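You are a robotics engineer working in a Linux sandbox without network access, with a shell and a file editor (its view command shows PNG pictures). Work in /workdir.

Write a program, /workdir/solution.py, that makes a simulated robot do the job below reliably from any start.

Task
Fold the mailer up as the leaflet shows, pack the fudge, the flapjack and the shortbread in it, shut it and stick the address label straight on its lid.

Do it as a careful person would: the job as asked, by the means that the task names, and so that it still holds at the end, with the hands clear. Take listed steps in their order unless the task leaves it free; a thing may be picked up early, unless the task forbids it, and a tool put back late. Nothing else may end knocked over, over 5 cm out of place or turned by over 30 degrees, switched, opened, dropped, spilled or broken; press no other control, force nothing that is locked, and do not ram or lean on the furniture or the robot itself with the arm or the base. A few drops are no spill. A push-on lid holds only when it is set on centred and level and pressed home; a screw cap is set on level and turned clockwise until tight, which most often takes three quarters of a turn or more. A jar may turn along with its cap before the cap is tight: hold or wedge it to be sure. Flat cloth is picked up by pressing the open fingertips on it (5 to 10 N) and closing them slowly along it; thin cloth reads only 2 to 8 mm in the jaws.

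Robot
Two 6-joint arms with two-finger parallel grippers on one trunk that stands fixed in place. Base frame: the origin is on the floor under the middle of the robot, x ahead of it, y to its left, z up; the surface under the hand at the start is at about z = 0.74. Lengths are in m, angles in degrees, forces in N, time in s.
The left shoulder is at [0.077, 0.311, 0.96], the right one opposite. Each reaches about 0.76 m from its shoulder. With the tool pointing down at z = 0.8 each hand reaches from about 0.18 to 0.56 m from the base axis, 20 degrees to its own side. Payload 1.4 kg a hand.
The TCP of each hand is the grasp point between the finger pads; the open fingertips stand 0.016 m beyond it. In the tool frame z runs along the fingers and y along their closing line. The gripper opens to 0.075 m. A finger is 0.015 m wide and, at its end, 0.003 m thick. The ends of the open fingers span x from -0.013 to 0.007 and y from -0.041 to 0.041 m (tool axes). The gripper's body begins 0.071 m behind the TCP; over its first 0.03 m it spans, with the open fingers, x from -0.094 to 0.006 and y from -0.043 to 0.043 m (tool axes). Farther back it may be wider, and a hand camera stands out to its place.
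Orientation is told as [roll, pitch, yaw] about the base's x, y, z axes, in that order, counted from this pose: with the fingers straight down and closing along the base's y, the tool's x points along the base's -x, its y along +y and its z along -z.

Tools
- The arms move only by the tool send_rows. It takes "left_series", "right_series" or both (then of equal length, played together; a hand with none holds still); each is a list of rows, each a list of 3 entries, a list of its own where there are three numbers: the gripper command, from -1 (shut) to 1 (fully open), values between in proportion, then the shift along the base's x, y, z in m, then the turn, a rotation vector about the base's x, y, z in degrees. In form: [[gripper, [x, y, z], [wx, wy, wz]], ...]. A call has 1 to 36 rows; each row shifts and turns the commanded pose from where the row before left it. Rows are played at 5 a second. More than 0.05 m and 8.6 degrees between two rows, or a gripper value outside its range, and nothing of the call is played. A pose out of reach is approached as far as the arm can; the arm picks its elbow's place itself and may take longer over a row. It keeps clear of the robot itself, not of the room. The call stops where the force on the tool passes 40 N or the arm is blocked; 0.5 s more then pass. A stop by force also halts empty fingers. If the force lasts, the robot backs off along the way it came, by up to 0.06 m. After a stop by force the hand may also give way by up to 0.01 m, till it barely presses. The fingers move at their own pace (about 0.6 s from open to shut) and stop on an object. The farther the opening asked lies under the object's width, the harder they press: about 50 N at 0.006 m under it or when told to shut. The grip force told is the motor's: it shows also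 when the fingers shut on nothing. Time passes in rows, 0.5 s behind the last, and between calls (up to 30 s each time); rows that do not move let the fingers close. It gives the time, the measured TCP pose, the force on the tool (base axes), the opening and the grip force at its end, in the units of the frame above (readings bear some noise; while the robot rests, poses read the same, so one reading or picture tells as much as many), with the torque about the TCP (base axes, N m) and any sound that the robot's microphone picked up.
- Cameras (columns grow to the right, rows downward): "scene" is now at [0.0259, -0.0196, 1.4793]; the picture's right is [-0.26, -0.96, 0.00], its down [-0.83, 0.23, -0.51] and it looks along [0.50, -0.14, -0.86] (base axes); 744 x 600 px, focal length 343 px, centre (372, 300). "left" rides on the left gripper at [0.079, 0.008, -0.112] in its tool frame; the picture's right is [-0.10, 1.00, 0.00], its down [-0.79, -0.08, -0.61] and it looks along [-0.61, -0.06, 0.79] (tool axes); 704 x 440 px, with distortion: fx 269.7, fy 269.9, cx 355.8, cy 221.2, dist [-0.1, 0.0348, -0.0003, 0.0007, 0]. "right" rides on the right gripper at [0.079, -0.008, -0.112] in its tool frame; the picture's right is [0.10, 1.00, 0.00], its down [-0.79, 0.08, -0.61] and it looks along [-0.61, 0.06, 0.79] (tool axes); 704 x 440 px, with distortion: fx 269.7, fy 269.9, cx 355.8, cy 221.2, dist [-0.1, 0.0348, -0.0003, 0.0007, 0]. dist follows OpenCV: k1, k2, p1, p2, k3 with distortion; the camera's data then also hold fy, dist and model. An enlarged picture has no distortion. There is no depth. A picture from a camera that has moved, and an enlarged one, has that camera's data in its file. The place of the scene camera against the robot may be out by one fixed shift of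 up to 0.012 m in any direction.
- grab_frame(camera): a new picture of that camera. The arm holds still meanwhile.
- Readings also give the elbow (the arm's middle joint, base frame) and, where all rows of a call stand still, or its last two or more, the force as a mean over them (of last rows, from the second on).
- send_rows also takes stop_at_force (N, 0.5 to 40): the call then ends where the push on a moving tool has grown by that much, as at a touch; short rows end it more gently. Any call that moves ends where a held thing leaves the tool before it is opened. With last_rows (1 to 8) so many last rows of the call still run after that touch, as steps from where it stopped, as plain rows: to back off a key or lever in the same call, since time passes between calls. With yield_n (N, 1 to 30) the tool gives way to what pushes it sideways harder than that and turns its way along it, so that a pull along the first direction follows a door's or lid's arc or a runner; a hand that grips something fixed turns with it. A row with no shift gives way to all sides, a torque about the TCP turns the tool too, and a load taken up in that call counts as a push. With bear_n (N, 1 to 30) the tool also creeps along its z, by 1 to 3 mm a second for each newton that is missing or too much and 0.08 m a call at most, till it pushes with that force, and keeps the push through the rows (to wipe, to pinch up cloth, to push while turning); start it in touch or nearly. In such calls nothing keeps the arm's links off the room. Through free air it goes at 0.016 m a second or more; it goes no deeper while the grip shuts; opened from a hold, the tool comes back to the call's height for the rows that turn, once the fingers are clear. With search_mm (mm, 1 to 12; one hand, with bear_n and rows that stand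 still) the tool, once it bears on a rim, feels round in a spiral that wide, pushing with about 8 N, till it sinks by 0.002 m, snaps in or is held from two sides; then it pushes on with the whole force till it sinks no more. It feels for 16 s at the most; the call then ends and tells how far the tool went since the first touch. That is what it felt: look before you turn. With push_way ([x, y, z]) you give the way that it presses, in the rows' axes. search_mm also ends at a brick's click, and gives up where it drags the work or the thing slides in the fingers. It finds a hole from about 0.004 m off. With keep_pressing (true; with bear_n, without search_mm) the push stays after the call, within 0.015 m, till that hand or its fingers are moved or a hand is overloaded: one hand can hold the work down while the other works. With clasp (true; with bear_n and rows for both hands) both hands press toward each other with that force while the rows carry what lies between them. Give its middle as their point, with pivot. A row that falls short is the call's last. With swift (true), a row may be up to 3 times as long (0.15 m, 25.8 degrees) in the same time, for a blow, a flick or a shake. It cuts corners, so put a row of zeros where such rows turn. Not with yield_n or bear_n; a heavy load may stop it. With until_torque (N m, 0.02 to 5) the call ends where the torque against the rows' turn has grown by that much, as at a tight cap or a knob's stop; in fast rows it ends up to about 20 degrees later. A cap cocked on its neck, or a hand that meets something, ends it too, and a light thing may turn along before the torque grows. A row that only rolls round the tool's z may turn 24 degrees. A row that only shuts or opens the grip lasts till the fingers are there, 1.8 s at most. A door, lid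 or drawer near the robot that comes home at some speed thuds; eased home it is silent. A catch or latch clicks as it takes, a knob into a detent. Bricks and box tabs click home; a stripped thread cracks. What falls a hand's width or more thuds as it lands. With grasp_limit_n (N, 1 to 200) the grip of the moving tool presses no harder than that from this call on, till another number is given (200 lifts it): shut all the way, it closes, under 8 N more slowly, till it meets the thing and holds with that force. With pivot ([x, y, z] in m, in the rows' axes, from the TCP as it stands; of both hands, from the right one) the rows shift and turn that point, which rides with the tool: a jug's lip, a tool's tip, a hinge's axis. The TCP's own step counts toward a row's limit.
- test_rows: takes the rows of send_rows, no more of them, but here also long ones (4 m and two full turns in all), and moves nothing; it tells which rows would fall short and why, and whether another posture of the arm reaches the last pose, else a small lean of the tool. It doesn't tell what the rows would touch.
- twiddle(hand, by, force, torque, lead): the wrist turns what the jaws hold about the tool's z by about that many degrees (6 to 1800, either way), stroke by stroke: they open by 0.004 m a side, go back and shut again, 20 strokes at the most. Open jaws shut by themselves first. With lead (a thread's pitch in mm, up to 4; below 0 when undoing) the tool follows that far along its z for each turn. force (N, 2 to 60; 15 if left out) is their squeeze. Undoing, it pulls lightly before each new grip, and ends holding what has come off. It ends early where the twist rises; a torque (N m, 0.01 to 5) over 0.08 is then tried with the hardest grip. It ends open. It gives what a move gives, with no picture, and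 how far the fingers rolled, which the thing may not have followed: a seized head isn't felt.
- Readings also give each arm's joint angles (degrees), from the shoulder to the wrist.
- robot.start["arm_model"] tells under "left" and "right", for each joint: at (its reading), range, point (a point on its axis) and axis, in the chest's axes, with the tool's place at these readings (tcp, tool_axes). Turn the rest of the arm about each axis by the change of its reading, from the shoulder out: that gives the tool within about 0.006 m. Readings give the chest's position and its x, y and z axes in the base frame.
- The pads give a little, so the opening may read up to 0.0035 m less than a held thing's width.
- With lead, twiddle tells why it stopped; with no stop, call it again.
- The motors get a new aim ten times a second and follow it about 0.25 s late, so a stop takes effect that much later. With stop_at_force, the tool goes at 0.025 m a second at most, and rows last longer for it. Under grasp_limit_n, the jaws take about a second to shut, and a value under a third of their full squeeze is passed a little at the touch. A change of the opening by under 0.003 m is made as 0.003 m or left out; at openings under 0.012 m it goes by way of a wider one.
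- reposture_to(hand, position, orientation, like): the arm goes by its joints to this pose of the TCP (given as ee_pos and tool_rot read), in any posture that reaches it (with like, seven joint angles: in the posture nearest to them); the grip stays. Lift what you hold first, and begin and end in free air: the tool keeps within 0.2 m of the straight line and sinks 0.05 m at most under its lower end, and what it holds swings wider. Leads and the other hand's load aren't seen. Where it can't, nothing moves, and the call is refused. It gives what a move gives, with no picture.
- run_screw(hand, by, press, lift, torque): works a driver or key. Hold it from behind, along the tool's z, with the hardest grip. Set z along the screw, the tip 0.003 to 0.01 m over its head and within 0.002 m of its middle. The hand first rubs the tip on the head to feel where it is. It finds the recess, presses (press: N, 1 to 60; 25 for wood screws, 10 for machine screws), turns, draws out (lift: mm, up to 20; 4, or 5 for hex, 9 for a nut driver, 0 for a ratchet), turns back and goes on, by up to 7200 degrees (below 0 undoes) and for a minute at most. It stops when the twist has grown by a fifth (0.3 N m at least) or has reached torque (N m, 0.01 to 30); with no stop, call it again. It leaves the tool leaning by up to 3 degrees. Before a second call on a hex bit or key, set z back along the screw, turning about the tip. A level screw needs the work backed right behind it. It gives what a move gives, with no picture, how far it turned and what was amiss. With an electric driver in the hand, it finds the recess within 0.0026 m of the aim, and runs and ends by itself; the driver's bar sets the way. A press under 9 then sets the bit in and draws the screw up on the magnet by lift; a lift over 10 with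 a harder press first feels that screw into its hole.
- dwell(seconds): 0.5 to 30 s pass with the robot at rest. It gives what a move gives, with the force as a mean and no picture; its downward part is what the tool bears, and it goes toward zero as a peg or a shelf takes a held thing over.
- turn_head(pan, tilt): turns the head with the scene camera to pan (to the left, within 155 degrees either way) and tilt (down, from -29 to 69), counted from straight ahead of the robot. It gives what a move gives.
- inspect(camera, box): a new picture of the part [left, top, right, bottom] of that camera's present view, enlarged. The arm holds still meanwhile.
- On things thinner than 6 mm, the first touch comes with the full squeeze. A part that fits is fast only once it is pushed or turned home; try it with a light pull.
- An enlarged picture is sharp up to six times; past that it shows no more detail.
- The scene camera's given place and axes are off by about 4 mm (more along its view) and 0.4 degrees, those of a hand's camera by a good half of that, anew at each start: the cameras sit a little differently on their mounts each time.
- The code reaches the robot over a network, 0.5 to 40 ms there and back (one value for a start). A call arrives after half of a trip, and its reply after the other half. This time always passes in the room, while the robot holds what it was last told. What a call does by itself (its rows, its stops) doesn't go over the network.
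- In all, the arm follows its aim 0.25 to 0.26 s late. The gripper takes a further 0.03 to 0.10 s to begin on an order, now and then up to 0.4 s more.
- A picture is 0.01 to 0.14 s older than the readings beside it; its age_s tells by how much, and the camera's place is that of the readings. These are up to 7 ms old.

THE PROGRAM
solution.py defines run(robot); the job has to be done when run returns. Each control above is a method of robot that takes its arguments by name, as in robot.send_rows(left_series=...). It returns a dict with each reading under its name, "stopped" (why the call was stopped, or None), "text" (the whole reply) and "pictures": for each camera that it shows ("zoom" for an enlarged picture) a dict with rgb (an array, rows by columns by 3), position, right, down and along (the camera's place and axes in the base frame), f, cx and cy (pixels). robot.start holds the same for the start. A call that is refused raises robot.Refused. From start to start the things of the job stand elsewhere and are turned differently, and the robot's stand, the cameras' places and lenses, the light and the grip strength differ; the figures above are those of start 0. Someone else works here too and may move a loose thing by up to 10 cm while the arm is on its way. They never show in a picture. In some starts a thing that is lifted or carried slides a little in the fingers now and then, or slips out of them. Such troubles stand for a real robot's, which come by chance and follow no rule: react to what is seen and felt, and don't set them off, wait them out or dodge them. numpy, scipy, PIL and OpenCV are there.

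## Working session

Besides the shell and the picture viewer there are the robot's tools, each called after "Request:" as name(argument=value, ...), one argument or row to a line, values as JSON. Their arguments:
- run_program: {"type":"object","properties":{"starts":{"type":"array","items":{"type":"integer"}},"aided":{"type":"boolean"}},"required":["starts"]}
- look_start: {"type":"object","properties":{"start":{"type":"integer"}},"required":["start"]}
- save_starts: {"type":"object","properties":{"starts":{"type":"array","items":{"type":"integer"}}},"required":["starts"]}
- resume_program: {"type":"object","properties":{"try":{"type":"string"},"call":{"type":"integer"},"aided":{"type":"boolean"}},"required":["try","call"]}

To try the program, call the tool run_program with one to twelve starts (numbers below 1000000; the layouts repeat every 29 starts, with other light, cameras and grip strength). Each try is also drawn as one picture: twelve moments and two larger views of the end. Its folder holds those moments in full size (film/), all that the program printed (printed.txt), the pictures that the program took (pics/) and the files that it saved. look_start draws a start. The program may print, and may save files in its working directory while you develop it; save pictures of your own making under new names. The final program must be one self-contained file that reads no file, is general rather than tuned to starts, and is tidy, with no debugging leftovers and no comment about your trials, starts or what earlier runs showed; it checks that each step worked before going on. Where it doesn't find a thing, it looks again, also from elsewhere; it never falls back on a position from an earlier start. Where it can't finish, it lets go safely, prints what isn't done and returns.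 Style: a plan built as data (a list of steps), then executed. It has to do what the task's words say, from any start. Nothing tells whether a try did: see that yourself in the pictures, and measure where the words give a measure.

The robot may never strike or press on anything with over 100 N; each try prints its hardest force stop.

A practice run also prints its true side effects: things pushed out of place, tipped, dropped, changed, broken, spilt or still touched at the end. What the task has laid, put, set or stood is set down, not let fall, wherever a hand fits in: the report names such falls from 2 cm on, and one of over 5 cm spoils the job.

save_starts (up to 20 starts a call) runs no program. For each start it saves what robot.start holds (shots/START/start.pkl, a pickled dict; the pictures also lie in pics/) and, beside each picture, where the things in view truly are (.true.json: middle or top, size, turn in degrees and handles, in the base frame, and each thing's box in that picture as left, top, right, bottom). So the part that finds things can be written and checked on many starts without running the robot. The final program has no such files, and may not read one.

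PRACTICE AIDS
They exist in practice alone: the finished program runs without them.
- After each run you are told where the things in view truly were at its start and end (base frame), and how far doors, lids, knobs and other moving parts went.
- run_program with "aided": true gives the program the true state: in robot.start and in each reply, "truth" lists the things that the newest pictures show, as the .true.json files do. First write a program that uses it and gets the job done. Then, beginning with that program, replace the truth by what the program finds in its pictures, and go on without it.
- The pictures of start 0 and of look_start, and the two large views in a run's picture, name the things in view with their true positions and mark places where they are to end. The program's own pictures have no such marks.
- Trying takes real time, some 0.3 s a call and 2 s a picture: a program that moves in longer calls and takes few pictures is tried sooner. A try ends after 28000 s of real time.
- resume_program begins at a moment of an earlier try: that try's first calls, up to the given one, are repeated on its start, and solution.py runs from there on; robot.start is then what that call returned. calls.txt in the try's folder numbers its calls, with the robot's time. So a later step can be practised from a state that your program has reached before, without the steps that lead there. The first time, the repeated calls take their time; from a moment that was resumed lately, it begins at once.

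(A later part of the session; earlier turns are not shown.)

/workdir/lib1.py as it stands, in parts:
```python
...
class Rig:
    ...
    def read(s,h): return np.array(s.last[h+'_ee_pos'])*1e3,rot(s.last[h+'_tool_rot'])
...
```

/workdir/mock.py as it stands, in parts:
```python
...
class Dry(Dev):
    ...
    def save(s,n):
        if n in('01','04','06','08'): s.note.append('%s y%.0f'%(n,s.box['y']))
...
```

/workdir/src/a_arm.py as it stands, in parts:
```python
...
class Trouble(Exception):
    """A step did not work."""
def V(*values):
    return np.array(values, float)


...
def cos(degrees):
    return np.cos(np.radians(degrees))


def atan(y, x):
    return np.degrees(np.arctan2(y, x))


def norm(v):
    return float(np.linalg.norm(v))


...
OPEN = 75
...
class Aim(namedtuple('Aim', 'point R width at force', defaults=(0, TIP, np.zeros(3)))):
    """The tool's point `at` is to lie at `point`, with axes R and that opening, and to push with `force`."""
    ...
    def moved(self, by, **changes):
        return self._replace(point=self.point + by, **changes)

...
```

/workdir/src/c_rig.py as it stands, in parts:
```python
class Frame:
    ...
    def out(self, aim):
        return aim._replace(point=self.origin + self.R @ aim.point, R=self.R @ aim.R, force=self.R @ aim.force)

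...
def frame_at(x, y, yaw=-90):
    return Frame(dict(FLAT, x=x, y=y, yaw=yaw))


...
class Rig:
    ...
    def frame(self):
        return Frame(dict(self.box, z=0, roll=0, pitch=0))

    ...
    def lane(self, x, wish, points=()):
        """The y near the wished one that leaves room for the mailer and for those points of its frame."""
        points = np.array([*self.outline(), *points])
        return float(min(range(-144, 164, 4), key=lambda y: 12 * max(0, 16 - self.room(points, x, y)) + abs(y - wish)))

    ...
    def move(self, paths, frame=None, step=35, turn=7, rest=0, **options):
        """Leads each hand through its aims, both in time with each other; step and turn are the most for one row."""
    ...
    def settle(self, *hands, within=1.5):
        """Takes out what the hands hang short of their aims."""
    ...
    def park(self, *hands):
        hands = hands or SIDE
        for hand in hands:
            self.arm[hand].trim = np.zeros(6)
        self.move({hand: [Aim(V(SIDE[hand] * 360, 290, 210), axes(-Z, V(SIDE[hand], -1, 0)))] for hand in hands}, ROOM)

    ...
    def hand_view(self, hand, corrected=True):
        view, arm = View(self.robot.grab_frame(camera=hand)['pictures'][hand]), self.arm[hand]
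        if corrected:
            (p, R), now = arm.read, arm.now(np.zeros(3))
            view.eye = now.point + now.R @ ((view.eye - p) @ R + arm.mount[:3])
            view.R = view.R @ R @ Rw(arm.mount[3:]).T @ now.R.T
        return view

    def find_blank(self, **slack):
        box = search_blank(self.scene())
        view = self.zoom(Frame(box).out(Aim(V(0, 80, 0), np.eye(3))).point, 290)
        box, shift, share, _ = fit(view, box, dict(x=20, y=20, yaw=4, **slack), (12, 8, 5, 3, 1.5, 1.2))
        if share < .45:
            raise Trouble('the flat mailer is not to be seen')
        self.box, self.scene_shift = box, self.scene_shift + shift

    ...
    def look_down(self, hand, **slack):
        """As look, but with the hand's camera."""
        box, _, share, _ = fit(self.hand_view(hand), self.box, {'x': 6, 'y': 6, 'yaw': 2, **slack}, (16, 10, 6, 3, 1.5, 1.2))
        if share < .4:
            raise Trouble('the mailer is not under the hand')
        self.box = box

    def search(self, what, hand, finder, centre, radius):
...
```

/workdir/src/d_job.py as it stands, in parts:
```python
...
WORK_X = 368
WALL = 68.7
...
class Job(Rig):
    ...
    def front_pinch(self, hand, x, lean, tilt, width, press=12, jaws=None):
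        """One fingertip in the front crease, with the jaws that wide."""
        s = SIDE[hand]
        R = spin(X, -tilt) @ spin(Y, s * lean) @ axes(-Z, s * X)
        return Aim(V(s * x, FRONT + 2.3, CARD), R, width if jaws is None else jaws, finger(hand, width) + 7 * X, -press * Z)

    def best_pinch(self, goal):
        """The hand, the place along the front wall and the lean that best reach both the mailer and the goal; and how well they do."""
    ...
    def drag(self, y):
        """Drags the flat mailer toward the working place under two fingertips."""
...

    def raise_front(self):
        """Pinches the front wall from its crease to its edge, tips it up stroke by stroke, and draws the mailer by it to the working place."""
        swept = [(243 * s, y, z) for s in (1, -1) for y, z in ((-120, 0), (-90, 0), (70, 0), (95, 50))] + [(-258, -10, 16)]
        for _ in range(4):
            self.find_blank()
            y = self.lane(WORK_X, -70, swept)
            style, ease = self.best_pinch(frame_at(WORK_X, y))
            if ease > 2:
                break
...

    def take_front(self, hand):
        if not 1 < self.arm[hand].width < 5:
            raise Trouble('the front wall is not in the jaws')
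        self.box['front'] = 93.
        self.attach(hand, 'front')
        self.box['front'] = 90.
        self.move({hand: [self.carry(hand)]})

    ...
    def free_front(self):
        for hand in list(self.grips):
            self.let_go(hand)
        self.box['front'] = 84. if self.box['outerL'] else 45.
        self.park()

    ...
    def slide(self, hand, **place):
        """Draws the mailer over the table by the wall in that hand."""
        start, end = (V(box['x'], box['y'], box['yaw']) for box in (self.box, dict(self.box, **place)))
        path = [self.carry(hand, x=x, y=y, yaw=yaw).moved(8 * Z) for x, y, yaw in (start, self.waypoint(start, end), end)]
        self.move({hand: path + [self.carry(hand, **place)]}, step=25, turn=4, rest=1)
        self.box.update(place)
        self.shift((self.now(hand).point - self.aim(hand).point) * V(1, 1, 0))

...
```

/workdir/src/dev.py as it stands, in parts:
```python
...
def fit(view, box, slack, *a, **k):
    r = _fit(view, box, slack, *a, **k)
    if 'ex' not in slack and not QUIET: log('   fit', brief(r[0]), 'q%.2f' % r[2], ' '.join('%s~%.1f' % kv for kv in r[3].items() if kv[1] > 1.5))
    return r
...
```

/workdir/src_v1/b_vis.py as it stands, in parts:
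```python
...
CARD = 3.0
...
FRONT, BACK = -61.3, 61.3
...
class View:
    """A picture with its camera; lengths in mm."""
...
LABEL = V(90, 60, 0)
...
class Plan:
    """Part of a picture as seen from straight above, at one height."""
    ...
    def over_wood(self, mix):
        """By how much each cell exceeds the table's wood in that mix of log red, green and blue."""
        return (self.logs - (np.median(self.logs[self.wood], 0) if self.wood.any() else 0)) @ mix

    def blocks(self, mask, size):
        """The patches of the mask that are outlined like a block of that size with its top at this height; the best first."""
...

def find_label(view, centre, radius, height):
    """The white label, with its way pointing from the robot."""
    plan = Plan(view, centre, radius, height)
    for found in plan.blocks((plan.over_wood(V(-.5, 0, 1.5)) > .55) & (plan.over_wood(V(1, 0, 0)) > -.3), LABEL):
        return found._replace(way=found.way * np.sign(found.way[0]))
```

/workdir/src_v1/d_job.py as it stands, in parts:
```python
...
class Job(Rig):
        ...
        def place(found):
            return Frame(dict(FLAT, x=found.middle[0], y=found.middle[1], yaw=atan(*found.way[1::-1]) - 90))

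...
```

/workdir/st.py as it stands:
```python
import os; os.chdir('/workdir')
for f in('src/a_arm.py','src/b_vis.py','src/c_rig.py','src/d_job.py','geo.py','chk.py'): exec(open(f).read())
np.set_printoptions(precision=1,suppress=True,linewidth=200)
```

```bash
cd /workdir && for s in 0 8 7 1; do echo "=== $s"; cat runs/062_start$s/log.txt | cut -c1-230; ls runs/062_start$s/pics | tr '\n' ' ' | sed 's/[0-9_a-z]*.json//g'; echo; done; cat lg; cat mont.py; cat t12.py
```

```text
=== 0
4   zoom M(452 -91 0|-61 t0) LAB(478 -478 815|-63 t0)[0.814, 0.816]
   fit (446.0 -96.6|-60.7)  q0.70 x~1.6 y~1.9 ez~1.9
cal (array([ 0.9,  0.4, -0.5,  1.7,  0.6,  0.9]), array([-2.1,  0. ,  1.4,  0.2,  0.1,  0. ])) (array([ 1.3, -0.4,  0.4, -2.1, -1.5, -1.5]), array([-0. ,  0.5, -3.9,  0. , -0.1, -0. ])) [ 7.7  0.4 -5.6  0.1 -0.1  1.1] (455.6 -88.0
20 25s stand_aside:681 l [1.3 1.4 0.7][0.4 0.2 0.1] F[ 2 -5 -5] w0.0/39 r [-0.6  0.1  0.3][-0.2 -0.1  0.2] F[-7  0 -5] w0.0/38 M(452 -91 0|-61 t0) LAB(478 -478 815|-63 t0)[0.814, 0.816]
    find_sweet fudge (array([383.3, 272.7, 756. ]), 82, 1.0)
22   zoom M(452 -91 0|-61 t0) LAB(478 -478 815|-63 t0)[0.814, 0.816]
    find_sweet fudge (array([382.9, 272.7, 756. ]), 82, 0.6)
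    find_sweet flapjack (array([469.2, 263.7, 756. ]), 86, 1.4)
24   zoom M(452 -91 0|-61 t0) LAB(478 -478 815|-63 t0)[0.814, 0.816]
    find_sweet flapjack (array([469.3, 263.3, 756. ]), 85, 0.8)
    find_sweet shortbread (array([557.3, 256.2, 756. ]), 88, 1.7)
26   zoom M(452 -91 0|-61 t0) LAB(478 -478 815|-63 t0)[0.814, 0.816]
    find_sweet shortbread (array([556.5, 256. , 756. ]), 88, 1.2)
    find_label  None
28 28s search:750 r [-1.7 -1.8  1.2][-0.3 -0.2  0.2] F[0 0 0] w75.0/0 M(452 -91 0|-61 t0) LAB(478 -478 815|-63 t0)[0.814, 0.816]
    find_label  None
30 30s search:750 r [0.9 1.5 0.2][-0.6 -0.3  0.1] F[1 2 0] w75.0/0 M(452 -91 0|-61 t0) LAB(478 -478 815|-63 t0)[0.814, 0.816]
    find_label  None
32 32s search:750 r [-0.5  1.2  2.1][0.6 0.2 0.4] F[-2 -4 -2] w75.0/0 M(452 -91 0|-61 t0) LAB(478 -478 815|-63 t0)[0.814, 0.816]
    find_label  None
!! step 0 find the mailer and the things round it [('survey', 813), ('locate_label', 822), ('search', 753)] Trouble('the label is not to be seen')
GAVE UP at 0
 000_left.png  000_right.png  000_scene.png  003_scene.png  004_zoom.png  006_left.png  007_right.png  010_left.png  011_right.png  013_left.png  014_right.png  017_left.png  018_right.png  020_left.png  021_right.png  024_scene.png  025_zoom.png  026_scene.png  027_zoom.png  028_scene.png  029_zoom.png  030_scene.png  032_right.png  034_right.png  037_right.png 
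=== 8
4   zoom M(342 -12 0|-87 t0) LAB(349 -407 815|-64 t0)[0.814, 0.816]
   fit (338.3 -15.8|-86.8)  q0.69 x~1.7 y~2.6 ez~1.5
cal (array([ 0.5,  0. , -0. ,  0.8,  0.7,  1.5]), array([ 0.2, -2.5,  0.3, -0.2,  0.1,  0.1])) (array([ 1.3, -0.1,  0.2, -1.2, -2.3,  0.4]), array([-0.3,  2.3,  0.6,  0.3,  0. , -0. ])) [4.2 2.  0.2 0.1 0.2 0.7] (342.6 -10.1|-86.1
20 25s stand_aside:681 l [ 2.2  1.1 -0.7][-0.2  0.4 -0. ] F[ 3 -5 -5] w0.0/39 r [1.6 2.3 3.2][-0.3 -0.3 -0.2] F[-6 -3 -5] w0.0/38 M(342 -12 0|-87 t0) LAB(349 -407 815|-64 t0)[0.814, 0.816]
    find_sweet fudge (array([235.7, 317.7, 756. ]), 95, 1.0)
22   zoom M(342 -12 0|-87 t0) LAB(349 -407 815|-64 t0)[0.814, 0.816]
    find_sweet fudge (array([235.9, 317.3, 756. ]), 95, 0.6)
    find_sweet flapjack (array([321.7, 329.3, 756. ]), 98, 1.0)
24   zoom M(342 -12 0|-87 t0) LAB(349 -407 815|-64 t0)[0.814, 0.816]
    find_sweet flapjack (array([321.7, 329.1, 756. ]), 98, 0.9)
    find_sweet shortbread (array([408.8, 341.2, 756. ]), 101, 1.5)
26   zoom M(342 -12 0|-87 t0) LAB(349 -407 815|-64 t0)[0.814, 0.816]
    find_sweet shortbread (array([408.3, 340.9, 756. ]), 101, 0.9)
    find_label  None
28 28s search:750 r [-0.1 -0.9 -0.9][-0.3 -0.3  0.2] F[ 0 -1  0] w75.0/0 M(342 -12 0|-87 t0) LAB(349 -407 815|-64 t0)[0.814, 0.816]
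    find_label  None
30 29s search:750 r [ 3.6  1.8 -0. ][-0.1 -0.2 -0.2] F[1 2 0] w75.0/0 M(342 -12 0|-87 t0) LAB(349 -407 815|-64 t0)[0.814, 0.816]
    find_label  None
32 32s search:750 r [0.1 0.7 1.2][0.5 0.3 0.3] F[ 0 -4 -1] w75.0/0 M(342 -12 0|-87 t0) LAB(349 -407 815|-64 t0)[0.814, 0.816]
    find_label  None
!! step 0 find the mailer and the things round it [('survey', 813), ('locate_label', 822), ('search', 753)] Trouble('the label is not to be seen')
GAVE UP at 0
 000_left.png  000_right.png  000_scene.png  003_scene.png  004_zoom.png  006_left.png  007_right.png  010_left.png  011_right.png  013_left.png  014_right.png  017_left.png  018_right.png  020_left.png  021_right.png  024_scene.png  025_zoom.png  026_scene.png  027_zoom.png  028_scene.png  029_zoom.png  030_scene.png  032_right.png  034_right.png  037_right.png 
=== 7
4   zoom M(361 -134 0|-96 t0) LAB(389 -547 815|-72 t0)[0.814, 0.816]
   fit (357.2 -130.0|-96.2)  q0.70 x~1.6 y~2.4 ez~1.6
cal (array([ 0.7,  0.1,  1. , -1.7, -1.5, -1. ]), array([ 0.5, -1. , -2.5,  0. ,  0.2,  0. ])) (array([-1. , -0.2,  0.6, -0.6,  1.2,  1.4]), array([-0.1,  1. , -2.3, -0.1,  0.2, -0. ])) [ 5.8 -3.6 -0.8 -0.1  0.2 -0.4] (362.2 -135.
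20 26s stand_aside:681 l [-0.2  0.5  0.4][-0.   0.6 -0.1] F[ 5 -3 -5] w0.0/40 r [-0.9  2.9  1.5][ 0.  -0.1  0.1] F[-2 -2 -3] w0.0/38 M(361 -134 0|-96 t0) LAB(389 -547 815|-72 t0)[0.814, 0.816]
    find_sweet fudge (array([318.1, 199.8, 756. ]), 74, 0.9)
22   zoom M(361 -134 0|-96 t0) LAB(389 -547 815|-72 t0)[0.814, 0.816]
    find_sweet fudge (array([317.8, 199.5, 756. ]), 74, 0.6)
    find_sweet flapjack (array([402.3, 178.1, 756. ]), 77, 1.2)
24   zoom M(361 -134 0|-96 t0) LAB(389 -547 815|-72 t0)[0.814, 0.816]
    find_sweet flapjack (array([402.2, 178. , 756. ]), 76, 1.1)
    find_sweet shortbread (array([487.3, 156.6, 756. ]), 78, 1.3)
26   zoom M(361 -134 0|-96 t0) LAB(389 -547 815|-72 t0)[0.814, 0.816]
    find_sweet shortbread (array([486.6, 156.4, 756. ]), 78, 0.8)
    find_label  (array([ 388.2, -548.4,  815. ]), 16, 3.1)
28   zoom M(361 -134 0|-96 t0) LAB(389 -547 815|-72 t0)[0.814, 0.816]
    find_label  None
29 29s search:750 r [ 2.8 -3.   0. ][ 0.1 -0.1  0.3] F[ 0 -1  0] w74.9/0 M(361 -134 0|-96 t0) LAB(389 -547 815|-72 t0)[0.814, 0.816]
    find_label  (array([ 389.7, -549.4,  815. ]), 16, 0.6)
== saved 00 at call 31 31s M(361 -134 0|-96 t0) LAB(389 -547 815|-72 t0)[0.814, 0.816]
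33   zoom M(361 -134 0|-96 t0) LAB(389 -547 815|-72 t0)[0.814, 0.816]
   fit (362.2 -135.5|-96.5)  q0.70 
34 35s raise_front:867 l [-1.4 -0.4  3.7][0.2 0.  0.4] F[0 1 0] w74.9/0 M(361 -134 0|-96 t0) LAB(389 -547 815|-72 t0)[0.814, 0.816]
   fit (362.7 -137.2|-96.4) front=6 q0.36 
!! step 1 raise the front wall [('raise_front', 868), ('look_down', 741)] Trouble('the mailer is not under the hand')
36 37s withdraw:692 l [-0.  -0.  -0.1][0. 0. 0.] F[0 0 1] w74.9/0 M(361 -134 0|-96 t0) LAB(389 -547 815|-72 t0)[0.814, 0.816]
37 38s withdraw:692 l [ 0.1  1.2 -2.8][ 0.2  0.  -0.2] F[ 4  3 -2] w74.9/0 M(361 -134 0|-96 t0) LAB(389 -547 815|-72 t0)[0.814, 0.816]
38 40s withdraw:692 l [ 1.4  0.9 -5.9][-0.3  0.3 -0.4] F[-2 -1 -2] w74.9/0 M(361 -134 0|-96 t0) LAB(389 -547 815|-72 t0)[0.814, 0.816]
GAVE UP at 1
 000_left.png  000_right.png  000_scene.png  003_scene.png  004_zoom.png  006_left.png  007_right.png  010_left.png  011_right.png  013_left.png  014_right.png  017_left.png  018_right.png  020_left.png  021_right.png  024_scene.png  025_zoom.png  026_scene.png  027_zoom.png  028_scene.png  029_zoom.png  030_scene.png  031_zoom.png  033_right.png  035_scene.png  036_zoom.png  038_left.png 
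=== 1
4   zoom M(474 14 0|-123 t0) LAB(451 -290 815|-111 t0)[0.814, 0.816]
   fit (469.8 16.8|-123.6)  q0.69 x~1.6 y~1.8 ez~1.9
cal (array([ 1. ,  0.5, -0.2,  2.8,  1.5, -3.8]), array([-0.8, -1.8,  1.8,  0.2, -0. ,  0. ])) (array([ 1.7, -0.2,  0.5, -0.7, -2.4, -0.6]), array([-1.9, -1.9, -1. , -0.1, -0.2,  0. ])) [-1.2 -7.8 -8.   0.2  0.2  1.4] (468.2 19.6|
20 25s stand_aside:681 l [-0.7 -1.8  1.6][-0.2  0.3 -0. ] F[ 7 -1 -6] w0.0/42 r [-0.   0.2 -0.9][ 0.2 -0.3 -0.3] F[-2 -4 -4] w0.0/39 M(474 14 0|-123 t0) LAB(451 -290 815|-111 t0)[0.814, 0.816]
    find_sweet fudge (array([397.2, 298.6, 756. ]), 106, 1.0)
22   zoom M(474 14 0|-123 t0) LAB(451 -290 815|-111 t0)[0.814, 0.816]
    find_sweet fudge (array([396.7, 298.4, 756. ]), 106, 0.8)
    find_sweet flapjack (array([478.7, 327.6, 756. ]), 111, 1.7)
24   zoom M(474 14 0|-123 t0) LAB(451 -290 815|-111 t0)[0.814, 0.816]
    find_sweet flapjack (array([478.9, 327.5, 756. ]), 110, 1.1)
    find_sweet shortbread (array([561.6, 357.1, 756. ]), 112, 1.8)
26   zoom M(474 14 0|-123 t0) LAB(451 -290 815|-111 t0)[0.814, 0.816]
    find_sweet shortbread (array([561.2, 356.9, 756. ]), 112, 1.1)
    find_label  (array([ 451.7, -283.3,  815. ]), -21, 0.9)
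28   zoom M(474 14 0|-123 t0) LAB(451 -290 815|-111 t0)[0.814, 0.816]
    find_label  (array([ 451.9, -283.1,  815. ]), -19, 0.8)
== saved 00 at call 29 27s M(474 14 0|-123 t0) LAB(451 -290 815|-111 t0)[0.814, 0.816]
31   zoom M(474 14 0|-123 t0) LAB(451 -290 815|-111 t0)[0.814, 0.816]
   fit (468.0 19.6|-122.3)  q0.69 
32 32s raise_front:867 r [-2.7  0.6  3.4][-0.1  0.3  0.2] F[1 0 2] w75.0/0 M(474 14 0|-123 t0) LAB(451 -290 815|-111 t0)[0.814, 0.816]
   fit (467.8 22.1|-122.2) front=4 q0.49 
34 33s raise_front:869 r [-2.   0.8  2.3][-0.1  0.1  0.1] F[1 1 2] w75.0/0 M(474 14 0|-123 t0) LAB(451 -290 815|-111 t0)[0.814, 0.816]
35 34s settle:647 r [ 0.6  0.7 -0.5][-0.2  0.   0.1] F[0 2 1] w75.0/0 M(474 14 0|-123 t0) LAB(451 -290 815|-111 t0)[0.814, 0.816]
36 35s raise_front:871 r [0.1 0.  1. ][-0.7  0.2  0.1] F[ 1  0 15] w74.8/0 M(474 14 0|-123 t0) LAB(451 -290 815|-111 t0)[0.814, 0.816]
37 37s raise_front:873 r [ 0.2 -0.8  0.9][-0.7  0.3 -0. ] F[ 2 -1 14] w68.5/8 M(473 15 1|-123 t0) LAB(451 -290 815|-111 t0)[0.814, 0.816]
38 40s raise_front:876 r [  2.9   7.  -11. ][ 2.6 -0.6  0.3] F[ 2 -7  9] w34.6/0 M(473 14 1|-123 t0) LAB(451 -290 815|-111 t0)[0.814, 0.816] front=4
39 41s raise_front:877 r [ 3.  -3.1 -0.2][-1.  -0.6 -0.1] F[ 1 -1 13] w74.1/0 M(471 14 1|-123 t0) LAB(451 -290 815|-111 t0)[0.814, 0.816] front=4
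40 43s raise_front:878 r [-8.5 -3.9  1.3][-1.3  2.   0.5] F[-2 -1 13] w74.6/0 M(471 14 1|-123 t0) LAB(451 -290 815|-111 t0)[0.814, 0.816] front=4
41 45s raise_front:873 r [-8.3 -7.1  1.2][-0.9  1.8  0.7] F[ 1 -2 13] w65.1/12 M(471 14 1|-123 t0) LAB(451 -290 815|-111 t0)[0.814, 0.816] front=4
42 48s raise_front:876 r [-6.6 -2.7  1.4][1.  1.  0.6] F[-4 -2 11] w64.5/8 M(471 14 0|-123 t0) LAB(451 -290 815|-111 t0)[0.814, 0.816] front=54
43 49s raise_front:877 r [-7.4 -2.9  1. ][-0.9  1.8  0.7] F[-1  0 11] w73.9/0 M(471 14 1|-123 t0) LAB(451 -290 815|-111 t0)[0.814, 0.816] front=24
44 51s raise_front:878 r [-8.9 -5.1  1.5][-1.3  1.9  0.6] F[ 4 -2 12] w74.5/0 M(471 14 1|-123 t0) LAB(451 -290 815|-111 t0)[0.814, 0.816] front=21
45 54s raise_front:879 r [-10.1 -14.1   5.6][-1.3  2.1  1.7] F[ 5 -6 16] w52.1/21 M(489 6 1|-123 t0) LAB(451 -290 815|-111 t0)[0.814, 0.816] front=26
46   STOP stopped in row 4 (right hand): the force on the tool passed its limit 
46 56s raise_front:880 r [0. 0. 0.][0. 0. 0.] F[ 0 -1  1] w2.7/56 stops so far: 1, the hardest at 40 N M(503 28 2|-124 t1) LAB(451 -290 815|-111 t0)[0.814, 0.816] front=85
!! step 1 raise the front wall [('raise_front', 880), ('move', 1451), ('move', 622)] Trouble('the arm was stopped: stopped in row 4 (right hand): the force on the tool passed its limit at 40 N (the readings are from after the stop
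47 57s withdraw:692 r [ 1.5 -1.  -0.7][-0.4 -0.3  0.1] F[ 1 -1 -1] w18.6/0 stops so far: 1, the hardest at 40 N M(523 4 5|-126 t3) LAB(451 -290 815|-111 t0)[0.814, 0.816] front=48 back=2
48 58s withdraw:692 r [ 3.   0.8 -5.9][-0.4 -0.9 -0.1] F[-3 -1 -2] w18.6/0 stops so far: 1, the hardest at 40 N M(519 -4 1|-125 t0) LAB(451 -290 815|-111 t0)[0.814, 0.816] front=41
49 60s withdraw:692 r [ 4.  -0.6 -9.6][-0.6 -1.6 -0. ] F[ 8 -1 -5] w18.6/0 stops so far: 1, the hardest at 40 N M(519 -4 1|-125 t0) LAB(451 -290 815|-111 t0)[0.814, 0.816] front=41
50 61s park:678 l [ 1.5 -2.4 -1. ][-0.2 -0.3  0.1] F[ 1 -3  0] w0.0/42 stops so far: 1, the hardest at 40 N M(519 -4 1|-125 t0) LAB(451 -290 815|-111 t0)[0.814, 0.816] front=41
51 64s park:678 r [ 1.6  0.1 -3.4][-0.2 -0.6 -0.3] F[-2  2  2] w0.0/43 stops so far: 1, the hardest at 40 N M(519 -4 1|-125 t0) LAB(451 -290 815|-111 t0)[0.814, 0.816] front=41
GAVE UP at 1
 000_left.png  000_right.png  000_scene.png  003_scene.png  004_zoom.png  006_left.png  007_right.png  010_left.png  011_right.png  013_left.png  014_right.png  017_left.png  018_right.png  020_left.png  021_right.png  024_scene.png  025_zoom.png  026_scene.png  027_zoom.png  028_scene.png  029_zoom.png  030_scene.png  031_zoom.png  033_scene.png  034_zoom.png  036_right.png 
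#!/bin/bash
# lg [n] [width] [run]: log of the newest run
d=$(ls -d /workdir/runs/$3* | tail -1); echo $d; tail -${1:-200} $d/log.txt | sed -E 's/(fear[LR]|bear[LR]|outer[LR]|top[LR]|inner[LR]|front|back)=(87|88|89|90|91|92|93) ?//g; s/\[ +/[/g; s/  +/ /g' | grep -v -E '^[0-9]+ (zoom|wait [0-9]+) (M\([^)]*\))? *$|SOUND' | cut -c1-${2:-210}; ls $d/pics | grep png | sed 's/.png//' | tr '\n' ' '
import sys
from PIL import Image, ImageDraw
def mont(files,out,cols=3,w=600):
    ims=[Image.open(f).convert('RGB') for f in files]
    h=max(int(i.height*w/i.width) for i in ims)
    rows=(len(ims)+cols-1)//cols
    W=Image.new('RGB',(cols*w,rows*h))
    for k,i in enumerate(ims):
        i=i.resize((w,int(i.height*w/i.width)),Image.LANCZOS); ImageDraw.Draw(i).text((3,3),files[k].split('/')[-1][:-4],fill=(255,255,0))
        W.paste(i,((k%cols)*w,(k//cols)*h))
    W.save(out)
if __name__=='__main__':
    import os
    if os.path.exists('pics/m.png'): os.remove('pics/m.png')
    mont(sys.argv[3:],'pics/m.png',int(sys.argv[1]),int(sys.argv[2]))
exec(open('st.py').read())
import pickle,json,time
for n in range(20):
    S=pickle.load(open(f'shots/{n}/start.pkl','rb')); o=[]
    for cam in('scene','right'):
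        T={x['name']:x for x in json.load(open(f'shots/{n}/pics/000_{cam}.true.json'))['things']}
        v=View(S['pictures'][cam]); f=find_label(v,V(410,-410),260,815); t=T.get('address label')
        o.append('%s %s %s'%(cam,'T' if t else '-',f and '%s %.1f m%.1f'%((f.middle-np.array(t['centre'])*1e3)[:2] if t else f.middle,atan(f.way[1],f.way[0])-90-(t['yaw'] if t else 0),f.misfit)))
    T={x['name']:x for x in json.load(open(f'shots/{n}/pics/000_scene.true.json'))['things']}; v=View(S['pictures']['scene'])
    for k in TINTS:
        f=find_sweet(v,k,V(440,270),330,748); o.append(k[:3]+('T' if k in T else '-')+('' if not f else ' %.0f m%.1f'%(norm(f.middle-np.array(T[k]['centre'])*1e3) if k in T else -1,f.misfit)))
    print(n,' | '.join(o))
```

```bash
cd /workdir && python3 mont.py 3 480 runs/062_start0/pics/030_scene.png runs/062_start0/pics/032_right.png runs/062_start0/pics/034_right.png runs/062_start8/pics/030_scene.png runs/062_start8/pics/032_right.png runs/062_start7/pics/031_zoom.png runs/062_start7/pics/038_left.png runs/062_start1/pics/036_right.png
```

```text
(no output)
```

View /workdir/pics/m.png

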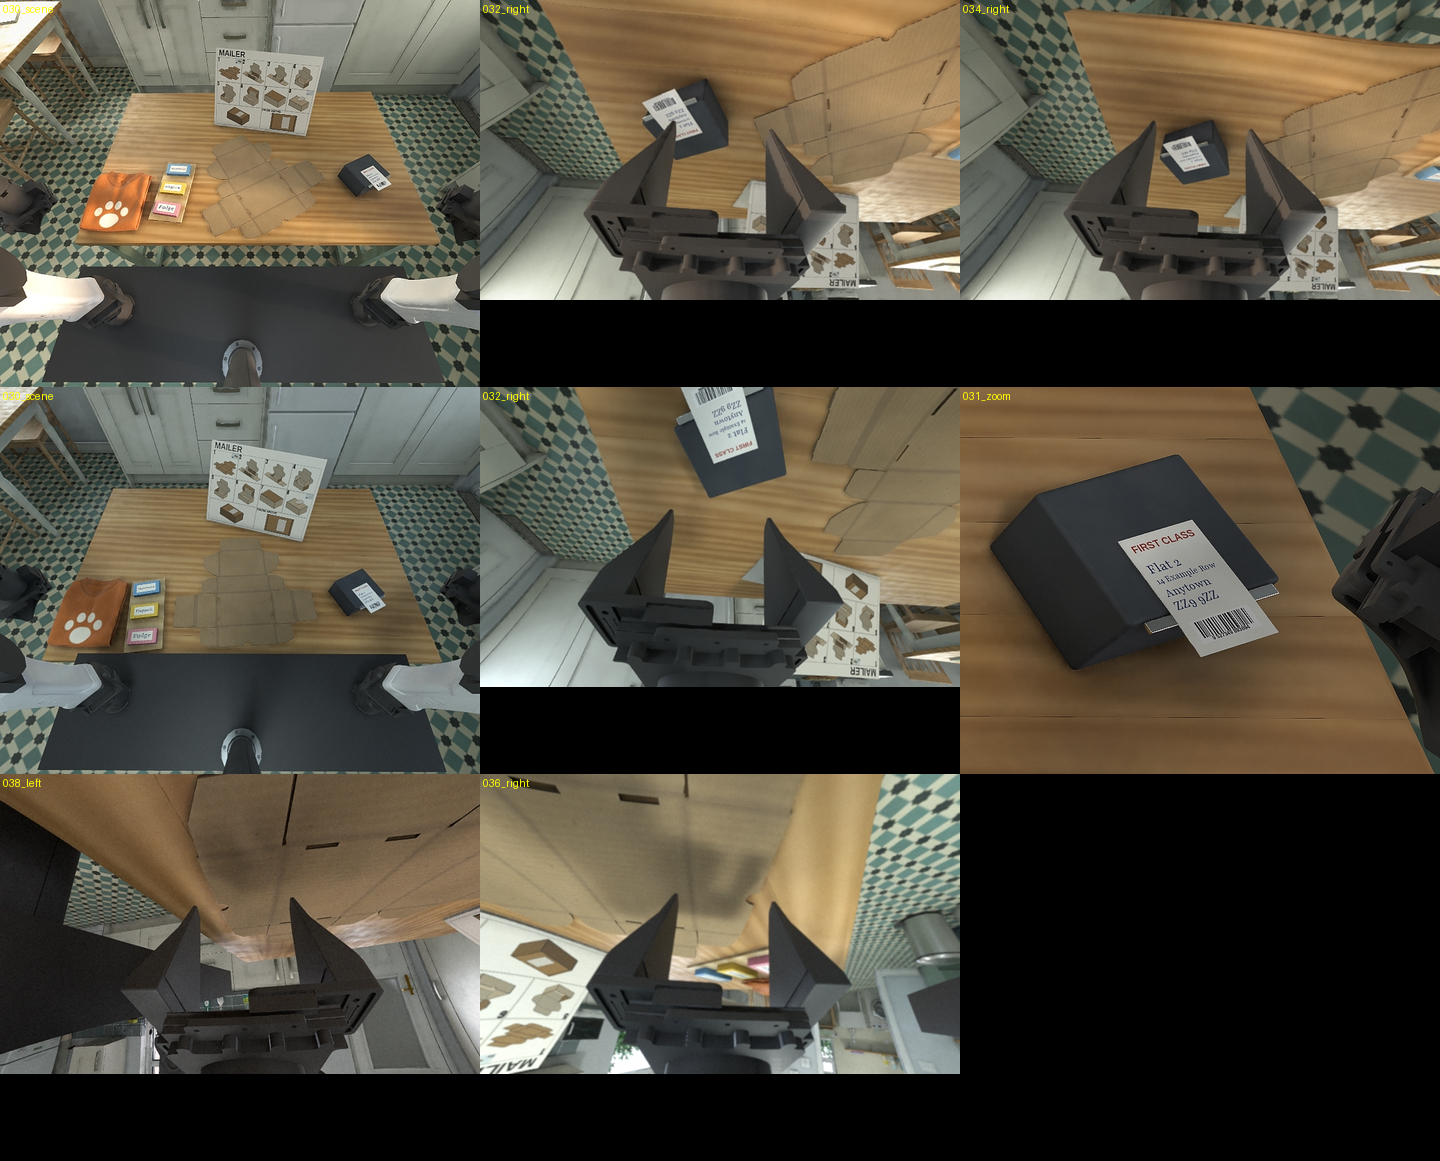

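```bash
cd /workdir && cat st.py; cat runs/062_start0/pics/030_scene.json | head -c 700; echo; ls runs/062_start0/pics | head -20; cat > t19.py <<'E'
exec(open('st.py').read())
import json,glob
from PIL import Image
def load(f):
    j=json.load(open(f[:-4]+'.json')); j=dict(j); j['rgb']=np.array(Image.open(f).convert('RGB')); return j
if __name__=='__main__':
  tiles=[]
  for f,c in (('062_start0/pics/030_scene',(478,-478)),('062_start8/pics/030_scene',(349,-407)),('062_start7/pics/030_scene',(389,-547)),('062_start7/pics/031_zoom',(389,-547)),('062_start0/pics/034_right',(478,-478))):
    v=View(load('runs/'+f+'.png')); p=Plan(v,V(*c),110,815)
    a,b=p.over_wood(V(-.5,0,1.5)),p.over_wood(V(1,0,0))
    P=Plan(v,V(410,-400),280,815)
    print(f,np.median(p.logs[p.wood],0).round(2),np.median(P.logs[P.wood],0).round(2),p.logs[63:83,63:83].reshape(-1,3).max(0).round(2),np.percentile(a[63:83,63:83],[20,80]).round(2),np.percentile(b[63:83,63:83],[20,80]).round(2))
    off=np.median(p.logs[p.wood],0)-np.median(P.logs[P.wood],0)
    m=(a>.55)&(b>-.3); m2=(a+off@V(-.5,0,1.5)>.55)&(b+off[0]>-.3)
    tiles.append(np.vstack([np.uint8(np.exp(p.logs)-6),np.dstack([m*255]*3),np.dstack([m2*255]*3)]))
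  Image.fromarray(np.uint8(np.hstack(tiles))).save('pics/m.png')
E
python3 t19.py
```

```text
import os; os.chdir('/workdir')
for f in('src/a_arm.py','src/b_vis.py','src/c_rig.py','src/d_job.py','geo.py','chk.py'): exec(open(f).read())
np.set_printoptions(precision=1,suppress=True,linewidth=200)
{"position": [0.0273, -0.0001, 1.4781], "right": [-0.0013, -1.0, 0.0], "down": [-0.8658, 0.0011, -0.5004], "along": [0.5004, -0.0006, -0.8658], "f": 343.2, "cx": 372.0, "cy": 300.0, "age_s": 0.1}
000_left.json
000_left.png
000_right.json
000_right.png
000_scene.json
000_scene.png
003_scene.json
003_scene.png
004_zoom.json
004_zoom.png
006_left.json
006_left.png
007_right.json
007_right.png
010_left.json
010_left.png
011_right.json
011_right.png
013_left.json
013_left.png
062_start0/pics/030_scene [5.  4.8 4.4] [5.  4.8 4.4] [5.3 5.3 5.3] [1.1 1.2] [0.2 0.3]
062_start8/pics/030_scene [4.7 4.5 4.2] [4.8 4.7 4.3] [5.2 5.3 5.3] [1.3 1.4] [0.4 0.5]
062_start7/pics/030_scene [4.7 4.5 4.2] [4.9 4.7 4.3] [5.1 5.1 5.1] [1.  1.1] [0.2 0.3]
062_start7/pics/031_zoom [4.7 4.5 4.2] [4.8 4.5 4.2] [5.1 5.1 5. ] [1.  1.1] [0.1 0.3]
062_start0/pics/034_right [4.9 4.7 4.2] [5.  4.8 4.4] [5.3 5.3 5.3] [1.2 1.3] [0.3 0.4]
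```

View /workdir/pics/m.png

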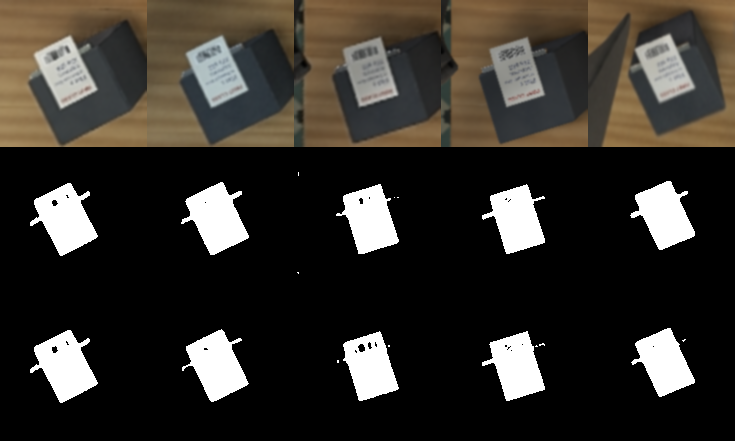

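```bash
cd /workdir && python3 - <<'E'
s=open('src/b_vis.py').read()
old=s[s.index('def find_label'):]
new='''def find_label(view, centre, radius, height):
    """The white label, with its way pointing from the robot. Its print is filled in, and the feeder's thin bright bar is left out."""
    plan = Plan(view, centre, radius, height)
    white = cv2.morphologyEx(np.uint8((plan.over_wood(V(-.5, 0, 1.5)) > .55) & (plan.over_wood(V(1, 0, 0)) > -.3)), cv2.MORPH_CLOSE, np.ones((5, 5)))
    cv2.fillPoly(white, cv2.findContours(white, cv2.RETR_EXTERNAL, cv2.CHAIN_APPROX_NONE)[0], 1)
    for found in plan.blocks(cv2.morphologyEx(white, cv2.MORPH_OPEN, cv2.getStructuringElement(cv2.MORPH_ELLIPSE, (9, 9))) > 0, LABEL):
        return found._replace(way=found.way * np.sign(found.way[0]))
'''
open('src/b_vis.py','w').write(s.replace(old,new))
E
cat > t20.py <<'E'
from t19 import *
for st,c,yaw in ((0,(478,-478),-63),(8,(349,-407),-64),(7,(389,-547),-72),(1,(451,-290),-111)):
  for f in sorted(glob.glob(f'runs/062_start{st}/pics/03*.png')):
    v=View(load(f)); r=find_label(v,V(410,-400),280,815)
    print(f[5:],r and ((r.middle[:2]-c).round(1),round(atan(r.way[1],r.way[0])-90-yaw,1),round(r.misfit,1)))
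E
python3 t20.py; python3 t12.py
```

```text
062_start0/pics/030_scene.png (array([ -0.6, -11.4]), np.float64(-1.0), np.float64(1.3))
062_start0/pics/032_right.png (array([-11.5,  10.9]), np.float64(0.5), np.float64(3.4))
062_start0/pics/034_right.png (array([-6.5,  6.2]), np.float64(-2.0), np.float64(1.3))
062_start0/pics/037_right.png (array([-14.1,  10. ]), np.float64(-1.0), np.float64(2.1))
062_start8/pics/030_scene.png (array([-1.6, -4.5]), np.float64(-1.0), np.float64(1.1))
062_start8/pics/032_right.png None
062_start8/pics/034_right.png (array([7.6, 8.8]), np.float64(-0.5), np.float64(1.4))
062_start8/pics/037_right.png None
062_start7/pics/030_scene.png (array([-0.4,  5.2]), np.float64(-2.0), np.float64(0.9))
062_start7/pics/031_zoom.png (array([-0.5,  5. ]), np.float64(-1.5), np.float64(0.8))
062_start7/pics/033_right.png (array([ 8.4, -7.8]), np.float64(0.5), np.float64(1.0))
062_start7/pics/035_scene.png None
062_start7/pics/036_zoom.png None
062_start7/pics/038_left.png None
062_start1/pics/030_scene.png (array([ 4.8, -2.8]), np.float64(-1.5), np.float64(1.1))
062_start1/pics/031_zoom.png (array([ 4.6, -2.9]), np.float64(-1.5), np.float64(1.0))
062_start1/pics/033_scene.png (array([ 4.8, -2.8]), np.float64(-1.5), np.float64(1.1))
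062_start1/pics/034_zoom.png (array([ 4.6, -2.9]), np.float64(-1.5), np.float64(1.0))
062_start1/pics/036_right.png None
0 scene T [-2.9 -8.7] -1.0 m1.5 | right T [-7.7  3.7] -2.0 m1.3 | fudT 6 m0.7 | flaT 7 m1.3 | shoT 5 m1.5
1 scene T None | right T [-25.   14.3] -1.5 m2.3 | fudT 9 m0.9 | flaT 10 m1.2 | shoT 12 m1.7
2 scene T [  7.3 -13.9] 0.0 m1.1 | right T [ 9.8 14.3] 4.0 m2.0 | fudT 5 m0.9 | flaT 4 m1.1 | shoT 3 m1.2
3 scene T [-5.2  1.5] 0.5 m0.9 | right T [21.6 19.8] 3.0 m0.9 | fudT 9 m1.0 | flaT 8 m1.4 | shoT 7 m1.6
4 scene T [-1.5  2.1] -1.0 m1.0 | right T [5.  0.4] -3.0 m1.0 | fudT 3 m2.4 | flaT | shoT
5 scene T [ 6.4 -6.6] -2.0 m1.1 | right T [-4.7  9.3] 7.0 m2.2 | fudT 6 m0.8 | flaT 5 m1.2 | shoT 8 m1.3
6 scene T [12.9 -2.9] 0.0 m0.9 | right T [-7.9 29.2] -2.0 m1.8 | fudT 6 m0.9 | flaT 7 m1.1 | shoT 7 m1.5
7 scene T None | right T None | fudT 8 m1.2 | flaT | shoT
8 scene T None | right T None | fudT 3 m1.1 | flaT 3 m1.3 | shoT 3 m1.5
9 scene T [6.7 4.3] -0.0 m0.9 | right T [4.2 3.6] 2.5 m1.0 | fudT 21 m0.9 | flaT 22 m3.4 | shoT
10 scene T [ 4.  -9.9] -0.5 m1.2 | right T [  9.2 -19. ] -5.0 m2.3 | fudT 6 m0.9 | flaT 6 m1.3 | shoT 7 m1.8
11 scene T [-1.3 -2.6] 0.5 m1.1 | right T [-17.9  41.3] -3.5 m3.0 | fudT 12 m0.6 | flaT 12 m1.0 | shoT 12 m1.1
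12 scene T [  3.9 -14.7] -1.0 m1.2 | right T [-11.9  -1.1] -2.5 m1.0 | fudT 3 m1.0 | flaT 4 m1.2 | shoT 4 m1.5
13 scene T [14.3 -7.2] 0.5 m1.2 | right T [14.2 -9.3] 2.0 m2.1 | fudT 12 m1.1 | flaT 13 m2.3 | shoT
14 scene T None | right T [22.8 41.5] 4.0 m2.1 | fudT | flaT | shoT 12 m1.0
15 scene T [8.5 1.5] -2.0 m0.7 | right T [-10.7 -16.9] 3.0 m1.4 | fudT 15 m0.8 | flaT 15 m3.3 | shoT
16 scene T [ 4.7 -4.7] 0.5 m1.3 | right T [7.6 3.4] 0.5 m2.4 | fudT 5 m0.7 | flaT | shoT
17 scene T [-2.3  5. ] -0.5 m0.8 | right T [ 2.1 -0.8] -1.0 m1.6 | fudT | flaT | shoT
18 scene T None | right T [32.3 11.9] 2.0 m1.1 | fudT 21 m0.8 | flaT 21 m1.3 | shoT 23 m1.7
19 scene T [6.  0.1] -1.0 m0.8 | right T [-7.8  1.6] -2.5 m1.2 | fudT 9 m0.9 | flaT 9 m0.8 | shoT 10 m1.2
```

```bash
cd /workdir && python3 - <<'E'
s=open('src/d_job.py').read()
old=s[s.index('    def raise_front(self):'):s.index('    def take_front')]
new='''    def hover_over_front(self):
        """Brings a hand over the front wall of the flat mailer. Gives how it is to pinch it, and the y of the working place."""
        swept = [(243 * s, y, z) for s in (1, -1) for y, z in ((-120, 0), (-90, 0), (70, 0), (95, 50))] + [(-258, -10, 16)]
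        for _ in range(6):
            self.find_blank()
            y, expected = self.lane(WORK_X, -70, swept), self.frame
            style, ease = self.best_pinch(frame_at(WORK_X, y))
            if ease < 2:
                self.drag(y)
                continue
            self.move({style[0]: [self.front_pinch(*style, -2, OPEN, 0).moved(up * Z) for up in (100, 55)]}, rest=1)
            self.find_blank()
            if norm(self.frame.origin - expected.origin) < 10 and self.frame.R[0] @ expected.R[0] > cos(4):
                return style, y
            self.park(style[0])
        raise Trouble('no hand has got over the front wall')

    def raise_front(self):
        """Pinches the front wall from its crease to its edge, tips it up stroke by stroke, and draws the mailer by it to the working place."""
        style, y = self.hover_over_front()
        hand, span = style[0], WALL + 1

        def pinch(*how, **more):
            return self.front_pinch(*style, *how, **more)

        for _ in range(6):
            self.look_down(hand, front=10)
            self.move({hand: [pinch(-2, OPEN, 0).moved(14 * Z)]})
            self.settle(hand)
            self.move({hand: [pinch(-2, OPEN, 0), pinch(-2, OPEN, 7), pinch(-2, OPEN)]}, step=7, rest=1)
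            self.move({hand: [pinch(-2, span, jaws=40)]}, rest=4, grasp_limit_n=9)
            span = self.arm[hand].width
            if span < 50:
                break
            self.move({hand: [pinch(50, span, jaws=40)]}, turn=5, rest=1)
            if self.arm[hand].width > span - 6:
                self.box['front'], span = self.box['front'] / 2 + 23, span - 7
            self.move({hand: [pinch(35, span, jaws=40), pinch(35, OPEN), pinch(35, OPEN)]})
            self.move({hand: [pinch(10, OPEN, 4), pinch(-2, OPEN, 0).moved(30 * Z)]}, rest=1)
        self.move({hand: [pinch(0, width, 8) for width in np.linspace(40, CARD, 6)]}, rest=3, grasp_limit_n=20)
        self.move({hand: [pinch(0, CARD, 0, 0)]}, rest=2, grasp_limit_n=200)
        self.take_front(hand)
        self.slide(hand, x=WORK_X, y=y, yaw=-90)
        self.free_front()

'''
s=s.replace(old,new).replace("return Aim(V(s * x, FRONT + 2.3, CARD), R, width if jaws","return Aim(V(s * x, FRONT + 1.5, CARD), R, width if jaws")
open('src/d_job.py','w').write(s)
s=open('src/c_rig.py').read()
s=s.replace('''        """As look, but with the hand's camera."""
        box, _, share, _ = fit(self.hand_view(hand), self.box, {'x': 6, 'y': 6, 'yaw': 2, **slack}, (16, 10, 6, 3, 1.5, 1.2))
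        if share < .4:
            raise Trouble('the mailer is not under the hand')
        self.box = box
''','''        """As look, but with the hand's camera, if that sees enough."""
        box, _, share, _ = fit(self.hand_view(hand), self.box, {'x': 6, 'y': 6, 'yaw': 2, **slack}, (16, 10, 6, 3, 1.5, 1.2))
        if share > .33:
            self.box = box
''')
open('src/c_rig.py','w').write(s)
E
cat mock.py; cat sm; cat mall
```

```text
"""mock.py [layouts ...]: dry run of solution.py without vision; prints limits that are near"""
import sys,pickle,json,os
sys.path.insert(0,'/workdir')
from lay import things
os.makedirs('/tmp/mock',exist_ok=True); os.chdir('/tmp/mock')
exec(compile(open('/workdir/solution.py').read(),'solution.py','exec')); exec(open('/workdir/geo.py').read())
SRC=open('/workdir/solution.py').read().split('\n')
class Mock:
    class Refused(Exception): pass
    def __init__(s):
        s.start=pickle.load(open('/workdir/shots/0/start.pkl','rb')); s.st=dict(s.start); s.st['clock']=0; s.w={'left':75,'right':75}; s.seen={}
        s.P={h:Arm(h,s.st).read for h in SIDE}
    def send_rows(s,left_series=None,right_series=None,**k):
        W={h:x for h,x in(('left',left_series),('right',right_series)) if x}; w=s.seen.setdefault(s.tag,{})
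        def low(k,v,lim):
            if v<lim: w[k]=min(w.get(k,1e9),round(v))
        n=len(next(iter(W.values()))); s.st['clock']+=.5+.2*n
        for i in range(n):
            for h,rows in W.items():
                g,d,r=rows[i]; p,R=s.P[h]; p=p+np.array(d)*1e3; R=Rw(r)@R; s.P[h]=p,R; s.w[h]=wd=(g+1)*37.5
                j,m,_,_=arm_shape(h,p,R); low(h[0]+' reach',m,4); low(h[0]+' plate',plate(h,p,R,wd),2); low(h[0]+' table',table(h,p,R,wd),-25)
                for q in range(6): low(h[0]+' j%d'%(q+1),min(j[q]-JOINT_RANGE[q,0],JOINT_RANGE[q,1]-j[q]),-.2)
                S=spheres(h,p,R,wd)-740*Z
                for nm,(mid,way,size) in s.obst.items():
                    if nm!='feeder' and s.tag.split(':')[0] in('pick','draw_near','pack','settle'): continue
                    if nm=='feeder' and s.tag.split(':')[0] in('peel_label','settle'): continue
                    d=np.c_[abs((S-mid)@np.c_[way,cross(Z,way)])-size[:2]/2,S[:,2]-size[2]]
                    low(h[0]+' '+nm,(np.linalg.norm(np.maximum(d,0),axis=1)+np.minimum(d.max(1),0)-SP[:,4]).min(),2)
            low('gap',gap((*s.P['left'],s.w['left']),(*s.P['right'],s.w['right'])),14)
        fn=s.tag.split(':')[0]
        for h in W: s.st[h+'_gripper_width']=max(s.w[h],48 if fn in('pick','pack') or fn=='settle' and s.st[h+'_gripper_width']==.048 else 64 if k.get('grasp_limit_n')==9 else 2)/1e3
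        s.st['text']=''; s.st['heard']='click, click' if fn=='roll_side' and k.get('grasp_limit_n')==12 else None; return dict(s.st)
    def dwell(s,**k): return dict(s.st)
    turn_head=dwell
def fnd(t,z=None):
    a=t['yaw']+(90 if 'label' in t['name'] else 0); return Found(np.array(t['centre'])*1e3,V(cos(a),sin(a),0),0)
class Dry(Dev):
    def move(s,paths,*a,**k):
        f=sys._getframe(1); s.robot.r.tag='%s:%d'%(f.f_code.co_name,f.f_lineno); Job.move(s,paths,*a,**k)
        for h,a in s.arm.items(): a.read=bent(h,a.aim.tcp(),a.aim.R,a.torques(a.aim)/GEARS)
        if f.f_code.co_name=='pick' and a is not None and s.now('left').point[2]<8: p,R=s.arm['left'].read; s.arm['left'].read=p+(8-s.now('left').point[2])*Z,R
    def look(s,guesses=({},),**k): s.box.update(guesses[0]); return 1
    def look_down(s,*a,**k): pass
    def save(s,n):
        if n in('01','04','06','08'): s.note.append('%s y%.0f'%(n,s.box['y']))
    def calibrate(s): pass
    def scene(s): pass
    zoom=hand_view=lambda s,*a:None
    def find_blank(s,**k):
        m=T['mailer']; s.box=s.box or dict(FLAT,x=m['centre'][0]*1e3,y=m['centre'][1]*1e3,yaw=m['yaw'])
    def drag(s,y): Job.drag(s,y); s.box['x']+=.7*np.clip(WORK_X-s.box['x'],-50,50); s.box['y']+=.7*np.clip(y-s.box['y'],-50,50); s.note.append('DRAG')
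    def draw_near(s,w): Job.draw_near(s,w); s.note.append('HOOK'); T['shortbread']['centre'][0]-=.06
    def best_pinch(s,g): r=Job.best_pinch(s,g); s.note.append('%s %.0f'%r); return r
    def waypoint(s,a,b):
        v=Job.waypoint(s,a,b); P=s.outline(); r=[s.room(P,*(p+u*(q-p))) for p,q in((a,v),(v,b)) for u in np.linspace(0,1,6)]
        if min(r)<2: s.note.append('room %.0f/%.0f/%.0f'%(r[0],min(r),r[-1]))
        return v
find_sweet=lambda v,name,*a:fnd(T[name])
find_label=lambda v,*a:fnd(T['address label'])
print=lambda *a,_p=print,**k:None if str(a[0]).startswith('The label') else _p(*a,**k)
for n in map(int,sys.argv[1:]):
    T=things(n); m=Mock(); g=Dry(Spy(m)); g.note=[]; l=fnd(T['address label']); f=fnd(T['flapjack'])
    m.obst={'feeder':(l.middle+38*l.way,l.way,FEEDER),'board':(f.middle,f.way,V(120,260,8)),'sweets':(f.middle,f.way,V(90,222,24))}
    steps(g,0); print(n,'%.0fs'%m.st['clock'],'; '.join(g.note))
    o=['%s %s'%(k,' '.join('%s=%d'%kv for kv in w.items())) for k,w in m.seen.items() if w]
    if o: print('    ',' | '.join(o))
#!/usr/bin/env python3
"""sm [RUN..]: one line for each step of these runs (default: the newest)"""
import sys,glob,re,os
ds=sorted(glob.glob('/workdir/runs/*'))
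ds=[d for d in ds if any(os.path.basename(d).startswith(a) for a in sys.argv[1:])] or ds[-1:]
for d in ds:
    print('#',os.path.basename(d))
    for l in open(d+'/log.txt'):
        if re.match(r'==|!!|GAVE|EXC',l) or 'STOP' in l or 'out of reach' in l or 'thud' in l:
            l=re.sub(r'(fear[LR]|bear[LR]|outer[LR]|top[LR]|inner[LR]|wing[LR]|front|back)=(8[6-9]|9[0-4]) ?','',l.strip()); l=re.sub(r'back~\d*|saved |at call |\[0\.8\d*, 0\.8\d*\]','',l)
            k=re.match(r'== (\d+)',l)
            if k and int(k.group(1))<17: l=re.sub(r'LAB\([^)]*\) ?','',l)
            if k and int(k.group(1)) not in(12,13,17): l=re.sub(r'(fud|fla|sho)\([^)]*\) ?','',l) if int(k.group(1)) not in (9,10,11) else l
            print(' ',l[:230])
#!/bin/bash
cd /workdir; OMP_NUM_THREADS=1 python3 mock.py 0 1 2 3 4 5 6 7 8 9 >/tmp/m1 2>&1 & OMP_NUM_THREADS=1 python3 mock.py 10 11 12 13 14 15 16 17 18 19 >/tmp/m2 2>&1; wait; cat /tmp/m1 /tmp/m2 | cut -c1-${1:-330}
```

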